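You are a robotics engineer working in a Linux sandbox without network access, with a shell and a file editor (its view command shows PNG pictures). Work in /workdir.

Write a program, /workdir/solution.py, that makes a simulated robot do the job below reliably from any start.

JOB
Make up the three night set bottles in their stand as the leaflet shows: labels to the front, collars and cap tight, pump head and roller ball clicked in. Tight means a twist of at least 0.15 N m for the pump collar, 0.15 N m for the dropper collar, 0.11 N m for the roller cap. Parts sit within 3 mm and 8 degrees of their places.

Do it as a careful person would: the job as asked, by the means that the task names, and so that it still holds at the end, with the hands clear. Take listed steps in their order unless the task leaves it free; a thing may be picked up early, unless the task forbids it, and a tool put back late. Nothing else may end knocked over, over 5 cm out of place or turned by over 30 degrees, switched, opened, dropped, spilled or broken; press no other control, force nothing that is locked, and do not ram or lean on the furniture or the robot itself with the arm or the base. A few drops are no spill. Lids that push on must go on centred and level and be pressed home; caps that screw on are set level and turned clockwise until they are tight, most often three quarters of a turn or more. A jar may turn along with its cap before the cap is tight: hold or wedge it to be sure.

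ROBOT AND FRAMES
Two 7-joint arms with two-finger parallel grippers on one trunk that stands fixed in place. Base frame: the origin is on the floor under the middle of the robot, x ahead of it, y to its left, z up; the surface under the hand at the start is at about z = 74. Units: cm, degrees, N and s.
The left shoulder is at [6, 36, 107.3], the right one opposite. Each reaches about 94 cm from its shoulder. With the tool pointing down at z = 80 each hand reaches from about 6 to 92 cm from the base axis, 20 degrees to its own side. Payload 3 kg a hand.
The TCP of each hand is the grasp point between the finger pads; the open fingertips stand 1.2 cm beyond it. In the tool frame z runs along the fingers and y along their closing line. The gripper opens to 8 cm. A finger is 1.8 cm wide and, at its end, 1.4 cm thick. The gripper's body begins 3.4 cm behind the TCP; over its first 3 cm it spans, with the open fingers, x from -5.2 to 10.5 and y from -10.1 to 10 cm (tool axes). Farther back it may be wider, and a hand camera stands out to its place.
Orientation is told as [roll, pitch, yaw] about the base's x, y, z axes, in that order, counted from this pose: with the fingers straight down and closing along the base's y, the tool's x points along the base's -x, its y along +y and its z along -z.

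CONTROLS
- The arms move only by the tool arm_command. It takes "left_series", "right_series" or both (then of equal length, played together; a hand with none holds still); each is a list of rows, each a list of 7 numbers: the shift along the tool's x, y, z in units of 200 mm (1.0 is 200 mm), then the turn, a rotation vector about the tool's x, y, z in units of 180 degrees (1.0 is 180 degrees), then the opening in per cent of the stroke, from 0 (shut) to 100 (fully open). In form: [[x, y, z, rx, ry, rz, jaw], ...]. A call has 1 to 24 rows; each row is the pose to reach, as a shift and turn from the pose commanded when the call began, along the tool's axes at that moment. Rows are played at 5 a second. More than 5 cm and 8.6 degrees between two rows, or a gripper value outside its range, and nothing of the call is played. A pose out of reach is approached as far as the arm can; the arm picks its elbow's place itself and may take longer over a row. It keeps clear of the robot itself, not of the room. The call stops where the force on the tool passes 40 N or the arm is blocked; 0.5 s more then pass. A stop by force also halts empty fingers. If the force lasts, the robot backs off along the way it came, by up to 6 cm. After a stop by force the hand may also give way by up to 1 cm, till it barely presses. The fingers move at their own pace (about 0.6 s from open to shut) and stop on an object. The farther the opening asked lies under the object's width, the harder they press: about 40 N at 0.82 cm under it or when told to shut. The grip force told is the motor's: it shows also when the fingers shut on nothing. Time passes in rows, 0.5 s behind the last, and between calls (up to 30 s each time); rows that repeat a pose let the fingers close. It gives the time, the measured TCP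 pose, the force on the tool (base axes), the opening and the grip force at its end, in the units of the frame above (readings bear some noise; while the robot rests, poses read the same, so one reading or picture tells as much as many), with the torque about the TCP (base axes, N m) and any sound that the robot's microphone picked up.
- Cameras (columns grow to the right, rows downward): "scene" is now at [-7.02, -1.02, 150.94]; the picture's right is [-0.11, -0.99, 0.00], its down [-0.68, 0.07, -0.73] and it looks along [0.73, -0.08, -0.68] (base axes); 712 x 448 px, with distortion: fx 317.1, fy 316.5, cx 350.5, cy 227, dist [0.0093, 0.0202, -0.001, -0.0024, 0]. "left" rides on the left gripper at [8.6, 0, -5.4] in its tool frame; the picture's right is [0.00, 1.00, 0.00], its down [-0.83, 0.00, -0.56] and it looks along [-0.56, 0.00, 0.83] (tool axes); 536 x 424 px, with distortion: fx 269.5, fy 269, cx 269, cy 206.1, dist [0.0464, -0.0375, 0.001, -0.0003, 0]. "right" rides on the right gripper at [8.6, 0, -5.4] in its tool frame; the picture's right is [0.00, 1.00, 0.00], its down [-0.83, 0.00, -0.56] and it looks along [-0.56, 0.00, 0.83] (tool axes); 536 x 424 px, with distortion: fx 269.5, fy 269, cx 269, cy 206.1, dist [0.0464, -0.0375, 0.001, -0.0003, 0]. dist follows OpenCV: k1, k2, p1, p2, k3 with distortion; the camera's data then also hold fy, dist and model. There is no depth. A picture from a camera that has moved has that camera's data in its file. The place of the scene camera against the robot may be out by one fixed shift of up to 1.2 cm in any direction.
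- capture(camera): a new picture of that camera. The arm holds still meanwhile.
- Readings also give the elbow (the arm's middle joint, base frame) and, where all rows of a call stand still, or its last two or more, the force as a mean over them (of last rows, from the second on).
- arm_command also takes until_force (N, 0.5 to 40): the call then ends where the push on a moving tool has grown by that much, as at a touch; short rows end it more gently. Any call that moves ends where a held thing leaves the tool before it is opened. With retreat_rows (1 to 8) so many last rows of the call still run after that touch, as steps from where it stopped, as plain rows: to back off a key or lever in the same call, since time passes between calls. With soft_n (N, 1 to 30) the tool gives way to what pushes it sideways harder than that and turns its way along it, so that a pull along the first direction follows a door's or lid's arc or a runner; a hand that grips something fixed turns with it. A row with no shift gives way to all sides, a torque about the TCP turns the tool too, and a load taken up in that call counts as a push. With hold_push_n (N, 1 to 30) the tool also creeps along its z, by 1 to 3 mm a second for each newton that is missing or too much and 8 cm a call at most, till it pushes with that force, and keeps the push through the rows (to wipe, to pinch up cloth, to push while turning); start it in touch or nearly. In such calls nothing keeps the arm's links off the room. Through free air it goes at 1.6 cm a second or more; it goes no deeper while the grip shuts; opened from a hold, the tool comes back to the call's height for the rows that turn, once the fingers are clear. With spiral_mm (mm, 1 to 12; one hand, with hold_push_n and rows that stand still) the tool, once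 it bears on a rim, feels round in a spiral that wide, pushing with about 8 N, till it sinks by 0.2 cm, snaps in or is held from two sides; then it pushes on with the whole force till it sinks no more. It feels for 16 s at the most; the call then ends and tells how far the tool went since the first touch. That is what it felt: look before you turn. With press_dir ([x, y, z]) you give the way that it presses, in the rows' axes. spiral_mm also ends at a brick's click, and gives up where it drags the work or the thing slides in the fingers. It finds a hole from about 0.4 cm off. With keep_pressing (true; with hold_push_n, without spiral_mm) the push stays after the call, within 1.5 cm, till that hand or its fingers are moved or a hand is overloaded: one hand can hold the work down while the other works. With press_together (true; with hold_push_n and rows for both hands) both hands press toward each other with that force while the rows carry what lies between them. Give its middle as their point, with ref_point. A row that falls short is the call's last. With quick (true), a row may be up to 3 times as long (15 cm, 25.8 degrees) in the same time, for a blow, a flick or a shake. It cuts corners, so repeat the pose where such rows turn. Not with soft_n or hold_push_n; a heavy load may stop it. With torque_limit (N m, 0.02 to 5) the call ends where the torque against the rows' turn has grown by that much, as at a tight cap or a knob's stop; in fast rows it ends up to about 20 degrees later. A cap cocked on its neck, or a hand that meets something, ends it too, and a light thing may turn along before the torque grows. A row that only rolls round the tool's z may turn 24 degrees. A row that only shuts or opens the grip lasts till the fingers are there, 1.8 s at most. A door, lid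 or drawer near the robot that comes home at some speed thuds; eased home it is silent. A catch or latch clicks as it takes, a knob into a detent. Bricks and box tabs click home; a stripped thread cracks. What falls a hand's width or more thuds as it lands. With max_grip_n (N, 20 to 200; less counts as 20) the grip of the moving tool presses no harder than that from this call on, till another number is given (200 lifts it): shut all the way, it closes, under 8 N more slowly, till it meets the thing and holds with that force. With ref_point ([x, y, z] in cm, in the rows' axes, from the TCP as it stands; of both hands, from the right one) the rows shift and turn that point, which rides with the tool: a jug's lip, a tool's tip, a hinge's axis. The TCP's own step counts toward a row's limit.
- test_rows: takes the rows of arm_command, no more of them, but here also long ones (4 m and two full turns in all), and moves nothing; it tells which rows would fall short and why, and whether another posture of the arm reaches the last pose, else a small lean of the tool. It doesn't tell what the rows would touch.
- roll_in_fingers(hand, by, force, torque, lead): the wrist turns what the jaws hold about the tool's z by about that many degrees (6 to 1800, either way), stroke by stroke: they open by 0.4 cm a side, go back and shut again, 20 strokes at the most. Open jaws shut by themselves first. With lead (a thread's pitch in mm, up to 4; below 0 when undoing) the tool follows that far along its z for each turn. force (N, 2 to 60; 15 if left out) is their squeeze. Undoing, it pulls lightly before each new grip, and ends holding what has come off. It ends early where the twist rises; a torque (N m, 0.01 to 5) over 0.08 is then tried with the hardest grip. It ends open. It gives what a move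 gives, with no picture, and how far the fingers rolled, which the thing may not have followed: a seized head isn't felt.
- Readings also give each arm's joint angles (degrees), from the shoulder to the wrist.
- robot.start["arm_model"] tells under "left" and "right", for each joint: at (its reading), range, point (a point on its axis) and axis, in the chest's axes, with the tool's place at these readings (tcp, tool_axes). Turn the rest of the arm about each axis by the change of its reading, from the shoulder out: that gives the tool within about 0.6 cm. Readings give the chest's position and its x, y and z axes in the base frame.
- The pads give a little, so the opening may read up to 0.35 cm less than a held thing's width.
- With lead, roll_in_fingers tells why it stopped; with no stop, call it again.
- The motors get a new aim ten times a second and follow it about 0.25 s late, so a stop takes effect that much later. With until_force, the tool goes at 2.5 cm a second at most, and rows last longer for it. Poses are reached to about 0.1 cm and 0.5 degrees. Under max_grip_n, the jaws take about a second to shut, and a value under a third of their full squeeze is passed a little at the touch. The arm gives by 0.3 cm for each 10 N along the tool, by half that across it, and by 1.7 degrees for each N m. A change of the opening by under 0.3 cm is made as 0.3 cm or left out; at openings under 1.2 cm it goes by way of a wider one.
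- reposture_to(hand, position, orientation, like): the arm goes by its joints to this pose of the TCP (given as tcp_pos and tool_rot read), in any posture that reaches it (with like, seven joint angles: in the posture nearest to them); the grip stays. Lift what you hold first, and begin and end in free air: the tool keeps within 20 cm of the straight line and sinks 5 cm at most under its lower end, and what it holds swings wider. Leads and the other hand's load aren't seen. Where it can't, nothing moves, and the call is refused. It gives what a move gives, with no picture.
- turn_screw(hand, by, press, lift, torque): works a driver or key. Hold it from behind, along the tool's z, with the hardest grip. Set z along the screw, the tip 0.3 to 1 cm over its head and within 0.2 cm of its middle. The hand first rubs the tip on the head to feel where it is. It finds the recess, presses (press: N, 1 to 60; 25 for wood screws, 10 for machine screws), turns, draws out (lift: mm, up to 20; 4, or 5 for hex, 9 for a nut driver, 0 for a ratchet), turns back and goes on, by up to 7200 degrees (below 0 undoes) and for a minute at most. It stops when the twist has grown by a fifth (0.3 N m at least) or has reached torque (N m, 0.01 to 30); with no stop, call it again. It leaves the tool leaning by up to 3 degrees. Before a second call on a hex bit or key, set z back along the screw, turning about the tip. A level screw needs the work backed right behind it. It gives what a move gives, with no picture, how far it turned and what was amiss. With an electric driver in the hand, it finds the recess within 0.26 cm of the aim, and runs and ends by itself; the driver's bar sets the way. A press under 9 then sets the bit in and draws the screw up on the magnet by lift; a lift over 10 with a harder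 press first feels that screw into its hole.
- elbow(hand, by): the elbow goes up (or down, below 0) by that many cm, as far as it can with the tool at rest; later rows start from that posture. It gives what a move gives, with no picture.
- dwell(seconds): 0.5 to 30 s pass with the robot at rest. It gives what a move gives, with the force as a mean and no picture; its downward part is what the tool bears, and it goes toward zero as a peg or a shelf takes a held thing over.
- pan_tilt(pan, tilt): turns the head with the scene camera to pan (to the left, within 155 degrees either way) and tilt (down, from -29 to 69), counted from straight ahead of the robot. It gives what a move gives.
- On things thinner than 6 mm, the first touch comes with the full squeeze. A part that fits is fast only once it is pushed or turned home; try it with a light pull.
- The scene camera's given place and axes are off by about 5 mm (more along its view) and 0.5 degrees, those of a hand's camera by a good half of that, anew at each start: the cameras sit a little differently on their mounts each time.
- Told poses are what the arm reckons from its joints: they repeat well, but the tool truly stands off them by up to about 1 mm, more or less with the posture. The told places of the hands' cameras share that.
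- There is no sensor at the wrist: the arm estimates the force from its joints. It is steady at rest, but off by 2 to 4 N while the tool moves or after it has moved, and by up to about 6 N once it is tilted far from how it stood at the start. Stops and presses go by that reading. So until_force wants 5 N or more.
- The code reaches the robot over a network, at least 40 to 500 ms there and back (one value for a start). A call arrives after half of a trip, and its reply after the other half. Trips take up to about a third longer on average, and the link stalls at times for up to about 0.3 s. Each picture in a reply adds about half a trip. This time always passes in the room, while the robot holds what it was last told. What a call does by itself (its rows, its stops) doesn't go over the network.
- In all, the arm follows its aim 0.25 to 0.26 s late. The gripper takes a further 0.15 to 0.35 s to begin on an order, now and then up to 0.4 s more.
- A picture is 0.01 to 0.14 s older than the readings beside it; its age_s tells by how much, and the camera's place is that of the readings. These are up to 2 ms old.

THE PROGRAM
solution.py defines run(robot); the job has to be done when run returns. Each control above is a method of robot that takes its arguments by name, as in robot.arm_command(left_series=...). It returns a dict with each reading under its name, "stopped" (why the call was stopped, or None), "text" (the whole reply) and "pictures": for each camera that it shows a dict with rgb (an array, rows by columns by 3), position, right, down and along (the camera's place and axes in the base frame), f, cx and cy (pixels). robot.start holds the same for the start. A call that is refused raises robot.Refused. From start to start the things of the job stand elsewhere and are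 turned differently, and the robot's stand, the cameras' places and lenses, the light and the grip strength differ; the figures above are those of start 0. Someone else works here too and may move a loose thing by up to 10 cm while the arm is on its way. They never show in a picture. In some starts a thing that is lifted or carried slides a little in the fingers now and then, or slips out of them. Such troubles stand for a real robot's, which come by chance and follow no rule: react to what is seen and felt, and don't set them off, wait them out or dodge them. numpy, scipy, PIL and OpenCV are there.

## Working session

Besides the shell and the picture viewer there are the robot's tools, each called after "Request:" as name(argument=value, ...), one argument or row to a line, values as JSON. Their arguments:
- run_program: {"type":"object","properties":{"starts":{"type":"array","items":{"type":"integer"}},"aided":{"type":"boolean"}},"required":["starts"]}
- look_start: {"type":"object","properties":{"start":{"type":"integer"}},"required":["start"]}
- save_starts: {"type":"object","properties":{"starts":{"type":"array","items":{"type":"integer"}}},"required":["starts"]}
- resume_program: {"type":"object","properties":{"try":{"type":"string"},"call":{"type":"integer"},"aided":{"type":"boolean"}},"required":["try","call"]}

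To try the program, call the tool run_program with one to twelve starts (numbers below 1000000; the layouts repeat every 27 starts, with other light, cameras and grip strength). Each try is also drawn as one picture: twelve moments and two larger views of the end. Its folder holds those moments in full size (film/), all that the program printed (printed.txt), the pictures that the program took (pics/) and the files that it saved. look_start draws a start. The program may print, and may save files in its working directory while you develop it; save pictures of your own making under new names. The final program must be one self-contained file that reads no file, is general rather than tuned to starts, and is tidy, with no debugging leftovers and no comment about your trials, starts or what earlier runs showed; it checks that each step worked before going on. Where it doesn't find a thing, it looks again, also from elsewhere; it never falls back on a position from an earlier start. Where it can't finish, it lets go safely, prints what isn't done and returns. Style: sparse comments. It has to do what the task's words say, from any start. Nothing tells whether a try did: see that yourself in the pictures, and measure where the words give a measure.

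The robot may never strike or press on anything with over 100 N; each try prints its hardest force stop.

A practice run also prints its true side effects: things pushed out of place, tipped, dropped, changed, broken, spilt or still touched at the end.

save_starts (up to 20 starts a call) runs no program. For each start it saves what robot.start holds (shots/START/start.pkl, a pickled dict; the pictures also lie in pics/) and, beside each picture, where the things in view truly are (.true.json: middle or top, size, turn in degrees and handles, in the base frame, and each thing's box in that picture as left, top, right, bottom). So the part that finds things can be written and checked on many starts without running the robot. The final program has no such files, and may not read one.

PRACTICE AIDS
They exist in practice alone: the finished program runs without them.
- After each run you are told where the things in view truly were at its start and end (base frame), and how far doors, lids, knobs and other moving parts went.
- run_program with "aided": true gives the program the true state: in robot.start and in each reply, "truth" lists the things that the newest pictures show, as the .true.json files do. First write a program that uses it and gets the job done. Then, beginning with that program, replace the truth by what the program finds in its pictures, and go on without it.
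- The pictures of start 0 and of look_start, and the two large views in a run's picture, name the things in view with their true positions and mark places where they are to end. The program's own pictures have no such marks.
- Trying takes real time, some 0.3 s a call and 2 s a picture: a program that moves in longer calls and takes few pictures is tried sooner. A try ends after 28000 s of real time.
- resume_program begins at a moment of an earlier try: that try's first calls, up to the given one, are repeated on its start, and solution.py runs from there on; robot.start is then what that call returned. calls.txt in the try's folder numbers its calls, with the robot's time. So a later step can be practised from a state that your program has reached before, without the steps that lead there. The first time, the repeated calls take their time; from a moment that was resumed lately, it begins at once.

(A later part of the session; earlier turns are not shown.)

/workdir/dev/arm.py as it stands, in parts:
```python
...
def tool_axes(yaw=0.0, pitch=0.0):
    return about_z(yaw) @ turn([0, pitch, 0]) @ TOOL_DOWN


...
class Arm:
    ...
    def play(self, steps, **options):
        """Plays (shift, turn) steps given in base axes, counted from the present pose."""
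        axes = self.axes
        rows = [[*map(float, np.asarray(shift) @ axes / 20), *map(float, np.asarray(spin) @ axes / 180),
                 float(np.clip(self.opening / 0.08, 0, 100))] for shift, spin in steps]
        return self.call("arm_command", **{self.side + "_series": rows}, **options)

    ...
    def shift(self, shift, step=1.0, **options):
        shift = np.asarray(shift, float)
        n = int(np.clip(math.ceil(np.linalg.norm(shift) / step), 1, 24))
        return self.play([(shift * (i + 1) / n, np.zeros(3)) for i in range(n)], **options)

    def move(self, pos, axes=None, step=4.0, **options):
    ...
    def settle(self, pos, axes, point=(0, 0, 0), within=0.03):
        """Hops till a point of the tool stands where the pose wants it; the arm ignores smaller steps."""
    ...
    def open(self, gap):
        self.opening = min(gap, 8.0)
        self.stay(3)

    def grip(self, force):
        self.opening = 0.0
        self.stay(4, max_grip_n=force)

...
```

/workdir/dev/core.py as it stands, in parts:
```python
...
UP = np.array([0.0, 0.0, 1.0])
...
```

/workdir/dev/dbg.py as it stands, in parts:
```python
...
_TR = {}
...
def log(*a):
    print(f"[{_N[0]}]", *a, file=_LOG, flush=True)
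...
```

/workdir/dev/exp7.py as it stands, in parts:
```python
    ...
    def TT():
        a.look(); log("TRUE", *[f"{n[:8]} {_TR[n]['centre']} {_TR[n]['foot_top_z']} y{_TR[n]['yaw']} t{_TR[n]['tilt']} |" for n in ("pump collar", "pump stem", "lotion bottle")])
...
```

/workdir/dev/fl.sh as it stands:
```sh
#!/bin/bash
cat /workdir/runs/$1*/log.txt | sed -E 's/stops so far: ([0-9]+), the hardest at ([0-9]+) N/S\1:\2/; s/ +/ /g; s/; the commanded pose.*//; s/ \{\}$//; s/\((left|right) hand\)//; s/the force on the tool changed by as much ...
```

```bash
cd /workdir; dev/fl.sh 041 260 | grep -E "TRUE|stopped|heard|Err|arm_4"
```

```text
[8] 263s l arm_6 {'until_force': 5} p[73.51 10.57 87.51] r[0.2, -0.2, -4.1] F[-0.6, 1.2, 1.8] Tz0.05 g1.46/0.5 S1:56 stopped in row 6 : F
[9] 264s l arm_4 p[73.49 10.59 87.44] r[-0.1, -0.9, -3.9] F[-3.0, 0.5, 29.0] Tz0.05 g1.46/0.2 S1:56
[10] TRUE pump col [73.5, 10.5, 85.3] [84.4, 86.2] y-23.0 t0 | pump ste [73.6, 10.5, 83.1] [77.8, 88.3] y-55.0 t0 | lotion b [73.4, 10.5, 79.8] [74.8, 84.8] y-95.0 t0 |
[11] 265s l arm_1 p[73.65 10.6 87.47] r[-0.3, -1.1, -3.9] F[0.2, 0.5, 6.6] Tz0.18 g1.46/0.6 S2:57 stopped in row 1 : the force on the tool passed its limit at 57 N (the readings are from after the stop)
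[13] TRUE pump col [73.4, 10.5, 85.4] [84.4, 86.3] y-23.0 t2 | pump ste [73.5, 10.5, 83.1] [77.9, 88.4] y-54.0 t2 | lotion b [73.4, 10.5, 79.8] [74.8, 84.8] y-94.0 t0 |
[17] 271s l arm_4 p[73.52 10.55 87.45] r[0.1, -1.0, -4.1] F[-1.8, 0.9, 32.5] Tz-0.03 g1.46/0.4 S2:57
[18] TRUE pump col [73.5, 10.5, 85.3] [84.4, 86.2] y-23.0 t1 | pump ste [73.5, 10.5, 83.0] [77.8, 88.3] y-54.0 t1 | lotion b [73.4, 10.5, 79.8] [74.8, 84.8] y-95.0 t0 |
[19] 272s l arm_1 p[73.67 10.57 87.5 ] r[0.1, -1.0, -4.1] F[0.1, -0.7, 7.2] Tz0.06 g1.46/0.0 S3:57 stopped in row 1 : the force on the tool passed its limit at 48 N (the readings are from after the stop)
[21] TRUE pump col [73.4, 10.5, 85.4] [84.4, 86.4] y-22.0 t2 | pump ste [73.5, 10.5, 83.1] [77.9, 88.4] y-54.0 t2 | lotion b [73.4, 10.5, 79.8] [74.8, 84.8] y-94.0 t0 |
[24] 276s l arm_6 {'until_force': 5} p[73.53 10.6 87.5 ] r[0.0, 0.0, -4.1] F[-0.4, -1.4, 3.8] Tz0.1 g1.46/0.0 S3:57 stopped in row 5 : F
[25] 277s l arm_4 p[73.55 10.61 87.43] r[-0.2, -0.7, -4.1] F[-2.6, 1.5, 26.1] Tz-0.08 g1.46/0.1 S3:57
[26] TRUE pump col [73.5, 10.5, 85.3] [84.4, 86.2] y-22.0 t0 | pump ste [73.5, 10.5, 83.1] [77.8, 88.3] y-54.0 t0 | lotion b [73.4, 10.5, 79.8] [74.8, 84.8] y-95.0 t0 |
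[27] 278s l arm_1 p[73.68 10.62 87.48] r[-0.2, -1.0, -4.1] F[-3.6, -2.2, 5.1] Tz-0.16 g1.46/0.1 S4:57 stopped in row 1 : the force on the tool passed its limit at 50 N (the readings are from after the stop)
[29] TRUE pump col [73.4, 10.5, 85.4] [84.4, 86.4] y-22.0 t2 | pump ste [73.5, 10.5, 83.1] [77.9, 88.4] y-54.0 t2 | lotion b [73.4, 10.5, 79.8] [74.8, 84.8] y-94.0 t0 |
[33] 284s l arm_6 {'until_force': 5} p[73.53 10.54 87.5 ] r[0.1, -0.2, -4.1] F[-0.9, 0.0, 1.7] Tz-0.14 g1.46/0.0 S4:57 stopped in row 6 : F
[34] 285s l arm_4 p[73.53 10.54 87.45] r[0.0, -1.0, -4.0] F[-3.6, 1.4, 27.2] Tz-0.2 g1.49/0.3 S4:57
[35] TRUE pump col [73.5, 10.5, 85.3] [84.4, 86.2] y-22.0 t1 | pump ste [73.5, 10.5, 83.1] [77.8, 88.3] y-54.0 t1 | lotion b [73.4, 10.5, 79.8] [74.8, 84.8] y-94.0 t0 |
[36] 286s l arm_1 p[73.67 10.59 87.48] r[-0.1, -1.2, -4.0] F[-2.1, -0.1, 5.1] Tz-0.08 g1.46/0.1 S5:57 stopped in row 1 : the force on the tool passed its limit at 50 N (the readings are from after the stop)
[38] TRUE pump col [73.4, 10.5, 85.4] [84.4, 86.4] y-22.0 t2 | pump ste [73.5, 10.5, 83.1] [77.9, 88.4] y-54.0 t2 | lotion b [73.4, 10.5, 79.8] [74.8, 84.8] y-94.0 t0 |
[41] 290s l arm_6 {'until_force': 5} p[73.47 10.57 87.52] r[0.3, -0.1, -4.0] F[-0.5, 0.5, 2.7] Tz-0.16 g1.46/0.1 S5:57 stopped in row 6 : F
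[42] 292s l arm_4 p[73.52 10.58 87.44] r[0.1, -0.9, -4.0] F[0.3, 1.0, 28.8] Tz-0.09 g1.46/0.1 S5:57
[43] TRUE pump col [73.4, 10.5, 85.3] [84.4, 86.2] y-22.0 t1 | pump ste [73.5, 10.5, 83.1] [77.8, 88.3] y-54.0 t1 | lotion b [73.4, 10.5, 79.8] [74.8, 84.8] y-94.0 t0 |
[44] 292s l arm_1 {'quick': True} p[73.67 10.57 87.48] r[0.1, -1.0, -4.0] F[-3.5, -0.6, 5.8] Tz-0.02 g1.46/0.1 S6:57 stopped in row 1 : the force on the tool passed its limit at 48 N (the readings are from after the stop)
[46] TRUE pump col [73.4, 10.5, 85.4] [84.4, 86.3] y-22.0 t2 | pump ste [73.5, 10.5, 83.1] [77.9, 88.4] y-54.0 t2 | lotion b [73.4, 10.5, 79.8] [74.8, 84.8] y-94.0 t0 |
[50] 298s l arm_6 {'until_force': 5} p[73.5 10.59 87.52] r[0.0, -0.1, -4.0] F[-0.1, -0.1, 3.3] Tz0.02 g1.46/0.0 S6:57 stopped in row 6 : F
[51] 299s l arm_4 p[73.51 10.58 87.48] r[-0.1, -0.8, -4.0] F[-3.1, 2.4, 26.8] Tz0.09 g1.46/0.1 S6:57
[52] TRUE pump col [73.5, 10.5, 85.3] [84.4, 86.2] y-22.0 t0 | pump ste [73.6, 10.5, 83.1] [77.8, 88.3] y-54.0 t0 | lotion b [73.4, 10.5, 79.8] [74.8, 84.8] y-95.0 t0 |
[53] 300s l arm_1 {'quick': True} p[73.66 10.58 87.52] r[-0.1, -1.0, -3.9] F[-1.6, -0.7, 5.4] Tz0.02 g1.46/0.0 S7:57 stopped in row 1 : the force on the tool passed its limit at 50 N (the readings are from after the stop)
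[55] TRUE pump col [73.4, 10.5, 85.4] [84.4, 86.3] y-22.0 t1 | pump ste [73.5, 10.5, 83.1] [77.9, 88.4] y-54.0 t1 | lotion b [73.4, 10.5, 79.8] [74.8, 84.8] y-94.0 t0 |
[57] TRUE pump col [73.4, 10.5, 85.4] [84.4, 86.3] y-22.0 t1 | pump ste [73.5, 10.5, 83.1] [77.9, 88.4] y-54.0 t1 | lotion b [73.4, 10.5, 79.8] [74.8, 84.8] y-94.0 t0 |
```

```bash
cd /workdir/dev; cat head6.py > exp7.py; cat >> exp7.py <<'EOF'
    A = tool_axes(60); P = np.array([73.5, 10.56, 87.5])
    a.open(4.4); a.shift([0, 0, 3]); a.move(P + UP * 2.5, A); a.open(1.6); a.move(P + UP * .5, A, 1)
    a.settle(P + UP * .2, A, within=.05)
    a.shift([0, 0, -.6], .1, until_force=5); a.grip(60); TT()
    done = 0
    for d in (1.2, .5, .45):
        a.shift(D * d, .5); done += d; TT()
        for sgn in (-1, 1, -1, 1):
            a.play([(np.zeros(3), UP * sgn * 8 * k) for k in range(1, 23)]); TT()
    a.shift(-D * done, .5); TT(); a.open(2); TT()
    a.shift([0, 0, 5]); TT()
EOF
./build.sh core.py shapes.py arm.py calib.py dbg.py exp7.py
```

```text
(no output)
```

Request:
resume_program(
  try="019_start3",
  call=165,
  aided=true,
)

```text
start 3: the program ran to its end; ended at 333 s after 48 calls; force stops 0; side effects: none; picture: runs/042_start3/film.png
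truly, at the start (base frame, cm): bottle stand middle [72.9, 4.2, 75.4], turned -94.0 degrees; lotion bottle middle [76.0, 34.5, 79.4], turned -76.0 degrees; serum bottle middle [77.2, -14.7, 78.4], turned -104.0 degrees; eye gel bottle middle [76.0, 24.0, 78.0], turned -102.0 degrees; pump stem middle [76.5, 41.0, 79.8], turned -90.0 degrees; dropper pipette middle [79.5, -31.5, 79.2], turned -84.0 degrees; pump collar middle [69.0, 37.0, 75.3], turned -90.0 degrees; pump head middle [69.2, 27.8, 75.3], turned -20.0 degrees; dropper collar middle [70.6, -18.9, 75.3], turned -84.0 degrees; roller ball middle [72.6, -32.3, 75.7], turned -84.0 degrees; roller cap middle [75.2, -24.5, 76.0], turned -84.0 degrees; left serum tray middle [73.0, 31.5, 78.2], turned -90.0 degrees; right serum tray middle [75.0, -22.5, 77.3], turned -84.0 degrees
truly, at the end (base frame, cm): bottle stand middle [72.9, 4.2, 75.4], turned -94.0 degrees; lotion bottle middle [73.4, 10.5, 79.8], turned -94.0 degrees; serum bottle middle [72.9, 4.2, 78.8], turned -94.0 degrees; eye gel bottle middle [72.5, -1.8, 78.4], turned -94.0 degrees; pump stem middle [73.5, 10.5, 83.1], turned -48.0 degrees; dropper pipette middle [79.5, -31.5, 79.2], turned -84.0 degrees; pump collar middle [73.4, 10.5, 85.4], turned -27.0 degrees; pump head middle [69.2, 27.8, 75.3], turned -20.0 degrees; dropper collar middle [70.6, -18.9, 75.3], turned -84.0 degrees; roller ball middle [72.6, -32.3, 75.7], turned -84.0 degrees; roller cap middle [75.2, -24.5, 76.0], turned -84.0 degrees; left serum tray middle [73.0, 31.5, 78.2], turned -90.0 degrees; night set leaflet middle [105.0, 15.0, 87.3], turned -88.0 degrees; right serum tray middle [75.0, -22.5, 77.3], turned -84.0 degrees
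```

```bash
cd /workdir; dev/fl.sh 042 220 | tail -n +7 | sed -E 's/S1:56//; s/pump //g; s/lotion //'
```

```text
[7] 259s l arm_2 p[73.44 10.57 87.67] r[-0.1, 0.1, 59.8] F[-1.0, 0.3, 1.1] Tz0.08 g1.57/0.0 
[8] 260s l arm_2 p[73.56 10.56 87.69] r[-0.1, 0.1, 59.8] F[-0.3, 0.0, 0.3] Tz-0.01 g1.57/0.1 
[9] 260s l arm_2 p[73.46 10.54 87.77] r[-0.2, 0.1, 59.8] F[-0.6, -1.2, 0.6] Tz-0.09 g1.57/0.1 
[10] 262s l arm_6 {'until_force': 5} p[73.48 10.59 87.52] r[-0.1, 0.0, 59.8] F[-1.5, -0.9, 2.5] Tz0.08 g1.57/0.0  stopped in row 5 : F
[11] 264s l arm_4 {'max_grip_n': 60} p[73.48 10.6 87.56] r[-0.1, 0.0, 59.8] F[-2.5, 0.6, 3.1] Tz-0.04 g1.08/31.5 
[12] TRUE col [73.4, 10.5, 85.4] [84.5, 86.3] y-24.0 t1 | ste [73.5, 10.5, 83.1] [77.9, 88.3] y-55.0 t1 | b [73.4, 10.5, 79.8] [74.8, 84.8] y-95.0 t0 |
[13] 265s l arm_3 p[73.47 10.59 87.51] r[-0.7, -0.1, 60.0] F[-0.3, 0.5, 22.6] Tz0.19 g1.05/32.7 
[14] TRUE col [73.4, 10.5, 85.3] [84.4, 86.3] y-23.0 t1 | ste [73.5, 10.5, 83.1] [77.9, 88.3] y-55.0 t1 | b [73.4, 10.5, 79.8] [74.8, 84.8] y-95.0 t0 |
[15] 270s l arm_22 p[73.45 10.47 87.46] r[-0.6, 0.3, -115.8] F[-0.7, 1.0, 22.9] Tz-0.13 g1.08/31.7 
[16] TRUE col [73.5, 10.6, 85.3] [84.4, 86.3] y161.0 t1 | ste [73.5, 10.6, 83.0] [77.8, 88.3] y131.0 t1 | b [73.4, 10.6, 79.8] [74.8, 84.8] y-96.0 t0 |
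[17] 276s l arm_22 p[73.47 10.6 87.5 ] r[-0.4, 0.4, 60.0] F[0.4, 1.2, 21.1] Tz-0.02 g1.08/31.7 
[18] TRUE col [73.4, 10.5, 85.3] [84.4, 86.3] y-23.0 t1 | ste [73.5, 10.5, 83.1] [77.9, 88.3] y-54.0 t1 | b [73.4, 10.5, 79.8] [74.8, 84.8] y-94.0 t0 |
[19] 281s l arm_22 p[73.43 10.53 87.45] r[-0.1, 0.3, -115.8] F[-2.1, -2.3, 19.7] Tz0.03 g1.08/31.9 
[20] TRUE col [73.5, 10.6, 85.3] [84.4, 86.2] y161.0 t0 | ste [73.5, 10.6, 83.1] [77.8, 88.3] y131.0 t1 | b [73.4, 10.6, 79.8] [74.8, 84.8] y-96.0 t0 |
[21] 286s l arm_22 p[73.5 10.59 87.5 ] r[-0.3, 0.6, 60.0] F[0.4, 1.5, 18.4] Tz0.11 g1.08/32.3 
[22] TRUE col [73.5, 10.5, 85.4] [84.4, 86.3] y-23.0 t0 | ste [73.5, 10.5, 83.1] [77.9, 88.3] y-53.0 t0 | b [73.4, 10.5, 79.8] [74.8, 84.8] y-94.0 t0 |
[23] 287s l arm_2 p[73.49 10.61 87.48] r[-0.4, 0.6, 59.9] F[0.2, 0.7, 25.3] Tz0.08 g1.08/32.2 
[24] TRUE col [73.4, 10.5, 85.3] [84.4, 86.3] y-23.0 t1 | ste [73.5, 10.5, 83.1] [77.9, 88.3] y-53.0 t1 | b [73.4, 10.5, 79.8] [74.8, 84.8] y-94.0 t0 |
[25] 292s l arm_22 p[73.41 10.51 87.43] r[-0.4, 0.9, -116.0] F[-3.5, -1.4, 25.4] Tz0.0 g1.08/31.9 
[26] TRUE col [73.5, 10.6, 85.3] [84.4, 86.2] y161.0 t1 | ste [73.5, 10.6, 83.0] [77.8, 88.3] y132.0 t1 | b [73.4, 10.6, 79.8] [74.8, 84.8] y-96.0 t0 |
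[27] 297s l arm_22 p[73.5 10.59 87.47] r[-0.3, 0.9, 60.2] F[-2.5, 1.8, 29.0] Tz-0.08 g1.08/31.7 
[28] TRUE col [73.5, 10.5, 85.3] [84.4, 86.3] y-23.0 t1 | ste [73.5, 10.5, 83.1] [77.8, 88.3] y-52.0 t1 | b [73.4, 10.5, 79.8] [74.8, 84.8] y-94.0 t0 |
[29] 302s l arm_22 p[73.43 10.45 87.46] r[-0.5, 1.2, -115.7] F[-1.1, -0.9, 26.6] Tz0.04 g1.08/32.1 
[30] TRUE col [73.5, 10.6, 85.3] [84.4, 86.3] y162.0 t1 | ste [73.5, 10.6, 83.0] [77.8, 88.3] y133.0 t2 | b [73.4, 10.6, 79.8] [74.8, 84.8] y-96.0 t0 |
[31] 307s l arm_22 p[73.5 10.65 87.46] r[-0.6, 1.4, 59.9] F[-2.8, 0.9, 27.5] Tz0.04 g1.08/32.1 
[32] TRUE col [73.4, 10.5, 85.3] [84.4, 86.3] y-23.0 t1 | ste [73.5, 10.5, 83.1] [77.8, 88.3] y-51.0 t1 | b [73.4, 10.5, 79.8] [74.8, 84.8] y-94.0 t0 |
[33] 308s l arm_1 p[73.53 10.65 87.45] r[-0.7, 1.4, 59.9] F[-3.8, 1.5, 33.1] Tz0.02 g1.08/32.5 
[34] TRUE col [73.5, 10.5, 85.3] [84.4, 86.3] y-23.0 t1 | ste [73.5, 10.5, 83.1] [77.8, 88.3] y-51.0 t1 | b [73.4, 10.5, 79.8] [74.8, 84.8] y-94.0 t0 |
[35] 313s l arm_22 p[73.45 10.43 87.42] r[-0.7, 1.4, -115.8] F[-2.6, 0.7, 33.6] Tz-0.11 g1.08/31.7 
[36] TRUE col [73.5, 10.6, 85.3] [84.3, 86.3] y162.0 t2 | ste [73.5, 10.6, 83.0] [77.8, 88.3] y137.0 t2 | b [73.4, 10.6, 79.8] [74.8, 84.8] y-96.0 t0 |
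[37] 318s l arm_22 p[73.49 10.63 87.46] r[-1.0, 1.2, 59.8] F[-1.9, 2.7, 36.5] Tz-0.17 g1.05/31.8 
[38] TRUE col [73.5, 10.5, 85.3] [84.4, 86.3] y-23.0 t1 | ste [73.5, 10.5, 83.0] [77.8, 88.3] y-47.0 t1 | b [73.4, 10.5, 79.8] [74.8, 84.8] y-94.0 t0 |
[39] 323s l arm_22 p[73.47 10.45 87.42] r[-1.1, 1.0, -115.7] F[-2.8, -1.4, 33.4] Tz0.03 g1.08/31.9 
[40] TRUE col [73.5, 10.6, 85.3] [84.3, 86.3] y162.0 t1 | ste [73.5, 10.6, 83.0] [77.8, 88.3] y139.0 t1 | b [73.4, 10.6, 79.8] [74.8, 84.8] y-96.0 t0 |
[41] 328s l arm_22 p[73.49 10.63 87.45] r[-1.3, 1.1, 59.8] F[-5.0, 3.4, 33.6] Tz0.0 g1.08/32.5 
[42] TRUE col [73.5, 10.5, 85.3] [84.4, 86.3] y-22.0 t1 | ste [73.5, 10.5, 83.0] [77.8, 88.3] y-45.0 t1 | b [73.4, 10.5, 79.8] [74.8, 84.8] y-94.0 t1 |
[43] 330s l arm_5 p[73.54 10.63 87.55] r[-0.2, 1.2, 59.8] F[-2.2, -1.0, 1.9] Tz0.03 g1.08/31.3 
[44] TRUE col [73.5, 10.5, 85.4] [84.5, 86.3] y-22.0 t1 | ste [73.5, 10.5, 83.1] [77.9, 88.4] y-45.0 t1 | b [73.4, 10.5, 79.8] [74.8, 84.8] y-94.0 t0 |
[45] 331s l arm_3 p[73.46 10.52 87.52] r[0.1, 1.4, 59.9] F[-0.5, -1.1, 2.3] Tz-0.11 g2.0/0.0 
[46] TRUE col [73.4, 10.5, 85.4] [84.4, 86.3] y-26.0 t1 | ste [73.5, 10.5, 83.1] [77.9, 88.3] y-48.0 t1 | b [73.4, 10.5, 79.8] [74.8, 84.8] y-94.0 t0 |
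[47] 333s l arm_5 p[73.43 10.57 92.5 ] r[0.1, 1.4, 59.9] F[-0.9, -1.4, -0.3] Tz0.0 g2.0/0.1 
[48] TRUE col [73.4, 10.5, 85.4] [84.5, 86.3] y-27.0 t1 | ste [73.5, 10.5, 83.1] [77.9, 88.3] y-48.0 t1 | b [73.4, 10.5, 79.8] [74.8, 84.8] y-94.0 t0 |
```

```bash
cd /workdir/dev; cat head6.py > exp7.py; cat >> exp7.py <<'EOF'
    import re
    A = tool_axes(-4); P = np.array([73.44, 10.57, 87.5])
    a.open(4.4); a.shift([0, 0, 3]); a.move(P + UP * 2.5, A); a.open(1.5); a.move(P + UP * .5, A, 1)
    for step in (1, 1.5, 2, 2, 2.5, 2.5, 3, 3, 3.5, 4, 4.5):
        a.move(P + UP * 1.7, A); a.settle(P + UP * 1.5, A, within=.05)
        rows = [(-UP * min(step * k, 1.5) + D * max(step * k - 1.5, 0), np.zeros(3)) for k in range(1, int(12 / step))]
        r = a.play(rows)
        a.move(P + UP * 1, A); TT()
        if _TR["pump collar"]["centre"][2] < 85.29 or any(f"at {n} N" in r["text"] for n in range(90, 300)): break
    a.shift([0, 0, 5]); TT()
EOF
./build.sh core.py shapes.py arm.py calib.py dbg.py exp7.py
```

```text
(no output)
```

Request:
resume_program(
  try="019_start3",
  call=165,
  aided=true,
)

```text
start 3: the program ran to its end; ended at 306 s after 65 calls; force stops 11, the hardest at 71 N; side effects: none; picture: runs/043_start3/film.png
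truly, at the start (base frame, cm): bottle stand middle [72.9, 4.2, 75.4], turned -94.0 degrees; lotion bottle middle [76.0, 34.5, 79.4], turned -76.0 degrees; serum bottle middle [77.2, -14.7, 78.4], turned -104.0 degrees; eye gel bottle middle [76.0, 24.0, 78.0], turned -102.0 degrees; pump stem middle [76.5, 41.0, 79.8], turned -90.0 degrees; dropper pipette middle [79.5, -31.5, 79.2], turned -84.0 degrees; pump collar middle [69.0, 37.0, 75.3], turned -90.0 degrees; pump head middle [69.2, 27.8, 75.3], turned -20.0 degrees; dropper collar middle [70.6, -18.9, 75.3], turned -84.0 degrees; roller ball middle [72.6, -32.3, 75.7], turned -84.0 degrees; roller cap middle [75.2, -24.5, 76.0], turned -84.0 degrees; left serum tray middle [73.0, 31.5, 78.2], turned -90.0 degrees; right serum tray middle [75.0, -22.5, 77.3], turned -84.0 degrees
truly, at the end (base frame, cm): bottle stand middle [72.9, 4.2, 75.4], turned -94.0 degrees; lotion bottle middle [73.4, 10.6, 79.8], turned -94.0 degrees; serum bottle middle [72.9, 4.2, 78.8], turned -94.0 degrees; eye gel bottle middle [72.5, -1.8, 78.4], turned -94.0 degrees; pump stem middle [73.5, 10.6, 83.1], turned -72.0 degrees; dropper pipette middle [79.5, -31.5, 79.2], turned -84.0 degrees; pump collar middle [73.4, 10.6, 85.4], turned -38.0 degrees; pump head middle [69.2, 27.8, 75.3], turned -20.0 degrees; dropper collar middle [70.6, -18.9, 75.3], turned -84.0 degrees; roller ball middle [72.6, -32.3, 75.7], turned -84.0 degrees; roller cap middle [75.2, -24.5, 76.0], turned -84.0 degrees; left serum tray middle [73.0, 31.5, 78.2], turned -90.0 degrees; night set leaflet middle [105.0, 15.0, 87.3], turned -88.0 degrees; right serum tray middle [75.0, -22.5, 77.3], turned -84.0 degrees
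```

```bash
cd /workdir; dev/fl.sh 043 220 | grep -E "TRUE|stopped|heard|Err" | sed -E 's/pump //g; s/lotion //; s/the force on the tool passed its limit//; s/\(the read.*//'
```

```text
[8] 262s l arm_11 p[73.57 10.64 87.5 ] r[0.3, -1.3, -3.9] F[-1.4, 0.7, 6.2] Tz0.05 g1.46/0.5 S2:56 stopped in row 6 :  at 54 N 
[10] TRUE col [73.4, 10.6, 85.4] [84.4, 86.4] y-37.0 t2 | ste [73.5, 10.6, 83.1] [77.9, 88.4] y-70.0 t2 | b [73.4, 10.6, 79.8] [74.8, 84.8] y-94.0 t0 |
[13] 266s l arm_7 p[73.71 10.57 87.49] r[-0.2, -1.6, -3.8] F[-2.6, 0.3, 5.5] Tz-0.04 g1.46/0.1 S3:56 stopped in row 5 :  at 49 N 
[15] TRUE col [73.4, 10.6, 85.4] [84.4, 86.4] y-38.0 t2 | ste [73.5, 10.6, 83.1] [77.9, 88.4] y-71.0 t2 | b [73.4, 10.6, 79.8] [74.8, 84.8] y-94.0 t0 |
[18] 270s l arm_5 p[73.45 10.57 87.51] r[0.0, 0.4, -4.3] F[-1.1, -0.1, 3.2] Tz0.01 g1.46/0.0 S4:56 stopped in row 3 :  at 40 N 
[20] TRUE col [73.4, 10.6, 85.4] [84.4, 86.3] y-38.0 t1 | ste [73.5, 10.6, 83.1] [77.9, 88.3] y-71.0 t1 | b [73.4, 10.6, 79.8] [74.8, 84.8] y-94.0 t0 |
[23] 274s l arm_5 p[73.54 10.59 87.5 ] r[0.0, -1.4, -4.3] F[-0.6, -1.5, 4.9] Tz-0.13 g1.49/0.4 S5:64 stopped in row 4 :  at 64 N 
[25] TRUE col [73.4, 10.6, 85.4] [84.4, 86.3] y-38.0 t2 | ste [73.5, 10.6, 83.1] [77.9, 88.4] y-72.0 t2 | b [73.4, 10.6, 79.8] [74.8, 84.8] y-94.0 t0 |
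[28] 277s l arm_3 p[73.4 10.58 87.5 ] r[-0.2, -0.1, -4.0] F[-0.2, -0.1, 5.9] Tz-0.04 g1.46/0.1 S6:64 stopped in row 3 :  at 42 N 
[30] TRUE col [73.4, 10.6, 85.4] [84.4, 86.3] y-38.0 t1 | ste [73.5, 10.6, 83.1] [77.9, 88.3] y-72.0 t1 | b [73.4, 10.6, 79.8] [74.8, 84.8] y-94.0 t0 |
[33] 281s l arm_3 p[73.36 10.58 87.48] r[0.3, 0.1, -4.0] F[0.8, -0.3, 1.8] Tz0.05 g1.46/0.0 S7:64 stopped in row 3 :  at 43 N 
[35] TRUE col [73.4, 10.6, 85.4] [84.4, 86.3] y-38.0 t1 | ste [73.5, 10.6, 83.1] [77.9, 88.3] y-72.0 t1 | b [73.4, 10.6, 79.8] [74.8, 84.8] y-94.0 t0 |
[39] 285s l arm_3 p[73.51 10.58 87.48] r[-0.2, -0.8, -4.1] F[-1.4, -0.1, 6.8] Tz0.05 g1.46/0.4 S8:64 stopped in row 3 :  at 61 N 
[41] TRUE col [73.4, 10.6, 85.4] [84.4, 86.3] y-39.0 t1 | ste [73.5, 10.6, 83.1] [77.9, 88.3] y-72.0 t1 | b [73.4, 10.6, 79.8] [74.8, 84.8] y-94.0 t0 |
[45] 292s l arm_3 p[73.51 10.56 87.48] r[0.1, -0.9, -4.1] F[-2.6, -0.4, 4.1] Tz-0.02 g1.49/0.6 S9:64 stopped in row 3 :  at 64 N 
[47] TRUE col [73.4, 10.6, 85.4] [84.4, 86.3] y-38.0 t1 | ste [73.5, 10.6, 83.1] [77.9, 88.3] y-72.0 t1 | b [73.4, 10.6, 79.8] [74.8, 84.8] y-94.0 t0 |
[50] 295s l arm_2 p[73.52 10.6 87.49] r[-0.2, -1.0, -4.1] F[0.4, 0.8, 5.3] Tz-0.09 g1.46/0.0 S10:66 stopped in row 2 :  at 66 N 
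[52] TRUE col [73.4, 10.6, 85.4] [84.4, 86.3] y-38.0 t2 | ste [73.5, 10.6, 83.1] [77.9, 88.4] y-72.0 t2 | b [73.4, 10.6, 79.8] [74.8, 84.8] y-94.0 t0 |
[56] 300s l arm_2 p[73.42 10.55 87.48] r[0.1, -0.6, -4.1] F[-2.8, 0.6, 4.9] Tz-0.06 g1.46/0.0 S11:71 stopped in row 2 :  at 71 N 
[58] TRUE col [73.4, 10.6, 85.4] [84.4, 86.3] y-38.0 t2 | ste [73.5, 10.6, 83.1] [77.9, 88.4] y-72.0 t2 | b [73.4, 10.6, 79.8] [74.8, 84.8] y-94.0 t0 |
[61] 303s l arm_1 p[73.43 10.53 87.47] r[0.1, -0.5, -4.1] F[0.4, -0.4, 3.2] Tz0.2 g1.46/0.0 S12:71 stopped in row 1 :  at 67 N 
[63] TRUE col [73.4, 10.6, 85.4] [84.4, 86.3] y-38.0 t1 | ste [73.5, 10.6, 83.1] [77.9, 88.3] y-72.0 t1 | b [73.4, 10.6, 79.8] [74.8, 84.8] y-94.0 t0 |
[65] TRUE col [73.4, 10.6, 85.4] [84.4, 86.3] y-38.0 t1 | ste [73.5, 10.6, 83.1] [77.9, 88.3] y-72.0 t1 | b [73.4, 10.6, 79.8] [74.8, 84.8] y-94.0 t0 |
```

```bash
cd /workdir/dev; cat head6.py > exp7.py; cat >> exp7.py <<'EOF'
    A = tool_axes(-4); X = np.array([73.44, 10.57, 0])
    caught = lambda: _TR["pump collar"]["centre"][2] < 85.29
    def again():
        t = _TR["pump collar"]; g = np.r_[t["centre"][:2], t["centre"][2] + .85]
        a.move(g + UP * .3, A, 1.5); a.settle(g, A, within=.06); a.grip(40)
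    a.open(4.4); a.move(a.pos, A); TT()
    for h in (1, 1, 1.2, 2, 2, 3, 3):
        again()
        a.move(X + UP * (86.5 + h), A, 1); a.settle(X + UP * (86.23 + h), A)
        a.open(4.4); log("DROP collar", h); TT()
        if caught(): break
    if not caught() and _TR["pump collar"]["centre"][2] > 85.5:
        again(); a.move(X + UP * a.pos[2], A); a.shift([0, 0, -2], .1, until_force=6); a.open(4.4); TT()
    for h in (1.5, 1.5, 3, 3, 4.5, 4.5, 6, 6):
        if caught(): break
        t = _TR["pump stem"]; g = np.array([73.46, 10.56, t["foot_top_z"][1] - .7])
        a.move(g + UP * .3, A, 1.5); a.settle(g, A, within=.06); a.grip(40)
        a.move(X + UP * (87.95 + h), A, 1); a.settle(X + UP * (87.65 + h), A)
        a.open(4.4); log("DROP both", h); TT()
    a.shift([0, 0, 5]); TT()
EOF
./build.sh core.py shapes.py arm.py calib.py dbg.py exp7.py
```

```text
(no output)
```

Request:
resume_program(
  try="019_start3",
  call=165,
  aided=true,
)

```text
start 3: the program ran to its end; ended at 365 s after 109 calls; force stops 0; side effects: none; picture: runs/044_start3/film.png
truly, at the start (base frame, cm): bottle stand middle [72.9, 4.2, 75.4], turned -94.0 degrees; lotion bottle middle [76.0, 34.5, 79.4], turned -76.0 degrees; serum bottle middle [77.2, -14.7, 78.4], turned -104.0 degrees; eye gel bottle middle [76.0, 24.0, 78.0], turned -102.0 degrees; pump stem middle [76.5, 41.0, 79.8], turned -90.0 degrees; dropper pipette middle [79.5, -31.5, 79.2], turned -84.0 degrees; pump collar middle [69.0, 37.0, 75.3], turned -90.0 degrees; pump head middle [69.2, 27.8, 75.3], turned -20.0 degrees; dropper collar middle [70.6, -18.9, 75.3], turned -84.0 degrees; roller ball middle [72.6, -32.3, 75.7], turned -84.0 degrees; roller cap middle [75.2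, -24.5, 76.0], turned -84.0 degrees; left serum tray middle [73.0, 31.5, 78.2], turned -90.0 degrees; right serum tray middle [75.0, -22.5, 77.3], turned -84.0 degrees
truly, at the end (base frame, cm): bottle stand middle [72.9, 4.2, 75.4], turned -94.0 degrees; lotion bottle middle [73.4, 10.6, 79.8], turned -94.0 degrees; serum bottle middle [72.9, 4.2, 78.8], turned -94.0 degrees; eye gel bottle middle [72.5, -1.8, 78.4], turned -94.0 degrees; pump stem middle [73.5, 10.6, 82.9], turned -52.0 degrees; dropper pipette middle [79.5, -31.5, 79.2], turned -84.0 degrees; pump collar middle [73.4, 10.6, 85.2], turned -16.0 degrees; pump head middle [69.2, 27.8, 75.3], turned -20.0 degrees; dropper collar middle [70.6, -18.9, 75.3], turned -84.0 degrees; roller ball middle [72.6, -32.3, 75.7], turned -84.0 degrees; roller cap middle [75.2, -24.5, 76.0], turned -84.0 degrees; left serum tray middle [73.0, 31.5, 78.2], turned -90.0 degrees; night set leaflet middle [105.0, 15.0, 87.3], turned -88.0 degrees; right serum tray middle [75.0, -22.5, 77.3], turned -84.0 degrees
```

```bash
cd /workdir; dev/fl.sh 044 220 | grep -E "TRUE|stopped|heard|Err|DROP" | sed -E 's/pump //g; s/lotion //; s/the force on the tool passed its limit//; s/\(the read.*//'
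```

```text
[3] TRUE col [73.4, 10.5, 85.4] [84.4, 86.3] y-23.0 t1 | ste [73.5, 10.6, 83.1] [77.9, 88.4] y-55.0 t1 | b [73.4, 10.6, 79.8] [74.8, 84.8] y-95.0 t0 |
[10] DROP collar 1
[11] TRUE col [73.4, 10.5, 85.4] [84.4, 86.4] y-26.0 t2 | ste [73.5, 10.6, 83.1] [77.9, 88.4] y-54.0 t2 | b [73.4, 10.6, 79.8] [74.8, 84.8] y-95.0 t0 |
[18] DROP collar 1
[19] TRUE col [73.4, 10.5, 85.4] [84.4, 86.4] y-27.0 t2 | ste [73.5, 10.6, 83.1] [77.9, 88.4] y-55.0 t2 | b [73.4, 10.6, 79.8] [74.8, 84.8] y-95.0 t0 |
[28] DROP collar 1.2
[29] TRUE col [73.4, 10.6, 85.4] [84.4, 86.4] y-30.0 t2 | ste [73.5, 10.6, 83.1] [77.9, 88.4] y-53.0 t2 | b [73.4, 10.6, 79.8] [74.8, 84.8] y-95.0 t0 |
[36] DROP collar 2
[37] TRUE col [73.5, 10.5, 85.4] [84.4, 86.5] y-32.0 t5 | ste [73.5, 10.6, 83.1] [77.9, 88.4] y-49.0 t4 | b [73.4, 10.6, 79.8] [74.8, 84.8] y-95.0 t0 |
[46] DROP collar 2
[47] TRUE col [73.4, 10.6, 85.4] [84.4, 86.4] y-34.0 t2 | ste [73.5, 10.6, 83.1] [77.9, 88.4] y-49.0 t2 | b [73.4, 10.6, 79.8] [74.8, 84.8] y-95.0 t0 |
[58] DROP collar 3
[59] TRUE col [73.5, 10.5, 85.4] [84.4, 86.5] y-35.0 t5 | ste [73.5, 10.6, 83.1] [77.9, 88.4] y-49.0 t3 | b [73.4, 10.6, 79.8] [74.8, 84.8] y-94.0 t0 |
[70] DROP collar 3
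[71] TRUE col [73.6, 10.5, 85.4] [84.4, 86.5] y-38.0 t6 | ste [73.5, 10.6, 83.1] [77.9, 88.4] y-49.0 t4 | b [73.4, 10.6, 79.8] [74.8, 84.8] y-94.0 t0 |
[79] DROP both 1.5
[80] TRUE col [73.4, 10.5, 85.4] [84.4, 86.4] y-23.0 t2 | ste [73.5, 10.6, 83.1] [77.9, 88.4] y-51.0 t2 | b [73.4, 10.5, 79.8] [74.8, 84.8] y-94.0 t0 |
[87] DROP both 1.5
[88] TRUE col [73.4, 10.5, 85.4] [84.4, 86.4] y-20.0 t2 | ste [73.5, 10.6, 83.1] [77.9, 88.4] y-54.0 t2 | b [73.4, 10.5, 79.8] [74.8, 84.8] y-94.0 t0 |
[97] DROP both 3
[98] TRUE col [73.4, 10.5, 85.4] [84.4, 86.4] y-16.0 t2 | ste [73.5, 10.6, 83.1] [77.9, 88.4] y-52.0 t2 | b [73.4, 10.6, 79.8] [74.8, 84.8] y-95.0 t0 |
[106] DROP both 3
[107] TRUE col [73.4, 10.6, 85.2] [84.3, 86.1] y-16.0 t0 | ste [73.5, 10.6, 82.9] [77.7, 88.2] y-52.0 t1 | b [73.4, 10.6, 79.8] [74.8, 84.8] y-94.0 t0 |
[109] TRUE col [73.4, 10.6, 85.2] [84.3, 86.1] y-16.0 t0 | ste [73.5, 10.6, 82.9] [77.7, 88.2] y-52.0 t1 | b [73.4, 10.6, 79.8] [74.8, 84.8] y-94.0 t0 |
```

```bash
cd /workdir/dev; cat head6.py > exp7.py; cat >> exp7.py <<'EOF'
    A = tool_axes(-4); X = np.array([73.44, 10.57, 0])
    caught = lambda: _TR["pump collar"]["centre"][2] < 85.29
    a.open(4.4); a.move(a.pos, A); TT()
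    for h in (3, 4, 5, 6) * 6:
        t = _TR["pump stem"]; g = np.array([73.46, 10.56, t["foot_top_z"][1] - .7])
        a.opening = 2.4
        a.move(g + UP * .3, A, 1.5); a.settle(g, A, within=.08); a.grip(40)
        a.move(X + UP * (87.95 + h), A, 1); a.settle(X + UP * (87.65 + h), A, within=.05)
        a.open(2.4); TT(); log("DROP both", h, caught(), _TR["pump collar"]["centre"], _TR["pump collar"]["tilt"], _TR["pump stem"]["tilt"], a.pos)
        if caught():
            a.opening = 4.4; g = X + UP * 86.1
            a.move(g + UP * .3, A, 1.5); a.settle(g, A, within=.08); a.grip(40)
            a.play([(UP * .012 * k, UP * 8 * k) for k in range(1, 13)]); a.shift([0, 0, .2]); a.open(4.4); a.move(X + UP * 89, A); TT()
            if caught(): log("STILL"); break
    a.shift([0, 0, 5]); TT()
EOF
./build.sh core.py shapes.py arm.py calib.py dbg.py exp7.py
```

```text
(no output)
```

Request:
resume_program(
  try="019_start3",
  call=165,
  aided=true,
)

```text
start 3: the program ran to its end; ended at 508 s after 207 calls; force stops 0; side effects: none; picture: runs/045_start3/film.png
truly, at the start (base frame, cm): bottle stand middle [72.9, 4.2, 75.4], turned -94.0 degrees; lotion bottle middle [76.0, 34.5, 79.4], turned -76.0 degrees; serum bottle middle [77.2, -14.7, 78.4], turned -104.0 degrees; eye gel bottle middle [76.0, 24.0, 78.0], turned -102.0 degrees; pump stem middle [76.5, 41.0, 79.8], turned -90.0 degrees; dropper pipette middle [79.5, -31.5, 79.2], turned -84.0 degrees; pump collar middle [69.0, 37.0, 75.3], turned -90.0 degrees; pump head middle [69.2, 27.8, 75.3], turned -20.0 degrees; dropper collar middle [70.6, -18.9, 75.3], turned -84.0 degrees; roller ball middle [72.6, -32.3, 75.7], turned -84.0 degrees; roller cap middle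 [75.2, -24.5, 76.0], turned -84.0 degrees; left serum tray middle [73.0, 31.5, 78.2], turned -90.0 degrees; right serum tray middle [75.0, -22.5, 77.3], turned -84.0 degrees
truly, at the end (base frame, cm): bottle stand middle [72.9, 4.2, 75.4], turned -94.0 degrees; lotion bottle middle [73.4, 10.5, 79.8], turned -94.0 degrees; serum bottle middle [72.9, 4.2, 78.8], turned -94.0 degrees; eye gel bottle middle [72.5, -1.8, 78.4], turned -94.0 degrees; pump stem middle [73.5, 10.5, 83.1], turned -8.0 degrees; dropper pipette middle [79.5, -31.5, 79.2], turned -84.0 degrees; pump collar middle [73.4, 10.5, 85.4], turned 158.0 degrees; pump head middle [69.2, 27.8, 75.3], turned -20.0 degrees; dropper collar middle [70.6, -18.9, 75.3], turned -84.0 degrees; roller ball middle [72.6, -32.3, 75.7], turned -84.0 degrees; roller cap middle [75.2, -24.5, 76.0], turned -84.0 degrees; left serum tray middle [73.0, 31.5, 78.2], turned -90.0 degrees; night set leaflet middle [105.0, 15.0, 87.3], turned -88.0 degrees; right serum tray middle [75.0, -22.5, 77.3], turned -84.0 degrees
```

```bash
cd /workdir; dev/fl.sh 045 220 | grep -E "STILL|stopped|heard|Err|DROP" | sed -E 's/pump //g; s/lotion //; s/the force on the tool passed its limit//; s/\(the read.*//'
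```

```text
[10] DROP both 3 False [73.5, 10.6, 85.4] 1 1 [73.43 10.58 90.56]
[20] DROP both 4 False [73.4, 10.6, 85.4] 1 1 [73.48 10.58 91.59]
[27] DROP both 5 False [73.4, 10.6, 85.4] 2 2 [73.42 10.55 92.64]
[34] DROP both 6 False [73.4, 10.6, 85.4] 2 2 [73.43 10.54 93.62]
[43] DROP both 3 False [73.5, 10.6, 85.4] 1 1 [73.44 10.57 90.69]
[51] DROP both 4 False [73.4, 10.6, 85.4] 2 2 [73.48 10.56 91.63]
[58] DROP both 5 False [73.4, 10.7, 85.4] 1 1 [73.45 10.53 92.66]
[65] DROP both 6 False [73.4, 10.6, 85.4] 2 2 [73.45 10.53 93.68]
[72] DROP both 3 False [73.4, 10.6, 85.4] 1 1 [73.42 10.61 90.67]
[79] DROP both 4 False [73.4, 10.6, 85.4] 2 2 [73.46 10.59 91.66]
[87] DROP both 5 True [73.4, 10.6, 85.2] 0 1 [73.41 10.59 92.68]
[103] DROP both 6 False [73.4, 10.6, 85.4] 1 1 [73.44 10.6 93.67]
[111] DROP both 3 False [73.4, 10.6, 85.4] 1 1 [73.42 10.51 90.66]
[122] DROP both 4 False [73.4, 10.6, 85.4] 2 2 [73.44 10.54 91.67]
[130] DROP both 5 False [73.4, 10.6, 85.4] 2 2 [73.5 10.56 92.68]
[137] DROP both 6 True [73.4, 10.6, 85.2] 0 1 [73.46 10.58 93.64]
[154] DROP both 3 False [73.4, 10.6, 85.4] 2 2 [73.46 10.58 90.67]
[163] DROP both 4 False [73.4, 10.6, 85.4] 2 2 [73.43 10.55 91.65]
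[170] DROP both 5 False [73.4, 10.6, 85.4] 1 1 [73.44 10.53 92.68]
[177] DROP both 6 False [73.4, 10.5, 85.4] 2 2 [73.44 10.59 93.68]
[184] DROP both 3 False [73.4, 10.5, 85.4] 1 1 [73.46 10.57 90.63]
[191] DROP both 4 False [73.4, 10.5, 85.4] 0 0 [73.43 10.58 91.68]
[198] DROP both 5 False [73.4, 10.5, 85.4] 1 1 [73.43 10.61 92.62]
[205] DROP both 6 False [73.4, 10.5, 85.4] 1 1 [73.46 10.59 93.59]
```

```bash
cd /workdir/dev; cat head6.py > exp7.py; cat >> exp7.py <<'EOF'
    A = tool_axes(-4); X = np.array([73.44, 10.57, 0])
    caught = lambda: _TR["pump collar"]["centre"][2] < 85.29
    a.open(4.4); a.move(a.pos, A); TT()
    for kind, h, dx in (("both", 6, .1), ("both", 4, .1), ("collar", 3.6, .05), ("both", 6, .16)) * 14:
        if kind == "both":
            t = _TR["pump stem"]; g = np.array([73.48, 10.56, t["foot_top_z"][1] - .7]); a.opening = 2.4; z = 87.65
        else:
            t = _TR["pump collar"]; g = np.r_[t["centre"][:2], t["centre"][2] + .85]; a.opening = 4.4; z = 86.23
        w = a.opening
        a.move(g, A, 2.5); a.grip(40)
        P = X + [dx, 0, z + h]
        a.move(P + UP * .3, A, 2.5); a.settle(P, A, within=.05)
        a.open(w); TT(); log("DROP", kind, h, dx, caught(), _TR["pump collar"]["centre"], _TR["pump collar"]["tilt"], _TR["pump stem"]["tilt"], a.pos)
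        if _TR["pump collar"]["centre"][2] > 85.6 or caught():
            t = _TR["pump collar"]; c = caught()
            if t["centre"][2] < 84: break
            a.opening = 4.4; g = np.r_[t["centre"][:2], t["centre"][2] + .85]
            a.move(g, A, 2.5); a.grip(40)
            if c: a.play([(UP * .024 * k, UP * 16 * k) for k in range(1, 6)]); a.shift([0, 0, .2])
            else: a.move(X + UP * (a.pos[2] + .3), A); a.shift([0, 0, -2], .1, until_force=6)
            a.open(4.4); a.move(X + UP * 89, A); TT()
            if caught(): log("STILL"); break
    a.shift([0, 0, 5]); TT()
EOF
./build.sh core.py shapes.py arm.py calib.py dbg.py exp7.py
```

```text
(no output)
```

Request:
resume_program(
  try="019_start3",
  call=165,
  aided=true,
)

```text
start 3: the program ran to its end; ended at 367 s after 98 calls; force stops 0; side effects: none; picture: runs/046_start3/film.png
truly, at the start (base frame, cm): bottle stand middle [72.9, 4.2, 75.4], turned -94.0 degrees; lotion bottle middle [76.0, 34.5, 79.4], turned -76.0 degrees; serum bottle middle [77.2, -14.7, 78.4], turned -104.0 degrees; eye gel bottle middle [76.0, 24.0, 78.0], turned -102.0 degrees; pump stem middle [76.5, 41.0, 79.8], turned -90.0 degrees; dropper pipette middle [79.5, -31.5, 79.2], turned -84.0 degrees; pump collar middle [69.0, 37.0, 75.3], turned -90.0 degrees; pump head middle [69.2, 27.8, 75.3], turned -20.0 degrees; dropper collar middle [70.6, -18.9, 75.3], turned -84.0 degrees; roller ball middle [72.6, -32.3, 75.7], turned -84.0 degrees; roller cap middle [75.2, -24.5, 76.0], turned -84.0 degrees; left serum tray middle [73.0, 31.5, 78.2], turned -90.0 degrees; right serum tray middle [75.0, -22.5, 77.3], turned -84.0 degrees
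truly, at the end (base frame, cm): bottle stand middle [72.9, 4.2, 75.4], turned -94.0 degrees; lotion bottle middle [74.3, 15.3, 78.4], turned 86.0 degrees; serum bottle middle [72.9, 4.2, 78.8], turned -94.0 degrees; eye gel bottle middle [72.5, -1.8, 78.4], turned -94.0 degrees; pump stem middle [74.7, 18.1, 77.4], turned 3.0 degrees; dropper pipette middle [79.5, -31.5, 79.2], turned -84.0 degrees; pump collar middle [74.2, 22.4, 75.9], turned 13.0 degrees; pump head middle [69.2, 27.8, 75.3], turned -20.0 degrees; dropper collar middle [70.6, -18.9, 75.3], turned -84.0 degrees; roller ball middle [72.6, -32.3, 75.7], turned -84.0 degrees; roller cap middle [75.2, -24.5, 76.0], turned -84.0 degrees; left serum tray middle [73.0, 31.5, 78.2], turned -90.0 degrees; night set leaflet middle [105.0, 15.0, 87.3], turned -88.0 degrees; right serum tray middle [75.0, -22.5, 77.3], turned -84.0 degrees
```

```bash
cd /workdir; dev/fl.sh 046 220 | grep -E "STILL|heard|Err|DROP" | awk '{print $3,$4,$5,$6,$9,$10}' | sort | uniq -c
```

```text
      1 both 4 0.1 False 85.4] 2
      1 both 4 0.1 False 85.4] 5
      1 both 4 0.1 True 85.2] 0
      3 both 6 0.1 False 85.4] 2
      1 both 6 0.16 False 85.4] 1
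      1 both 6 0.16 False 85.4] 2
      1 both 6 0.16 True 75.9] 90
      2 collar 3.6 0.05 False 85.4] 2
      1 collar 3.6 0.05 False 86.4] 11
```

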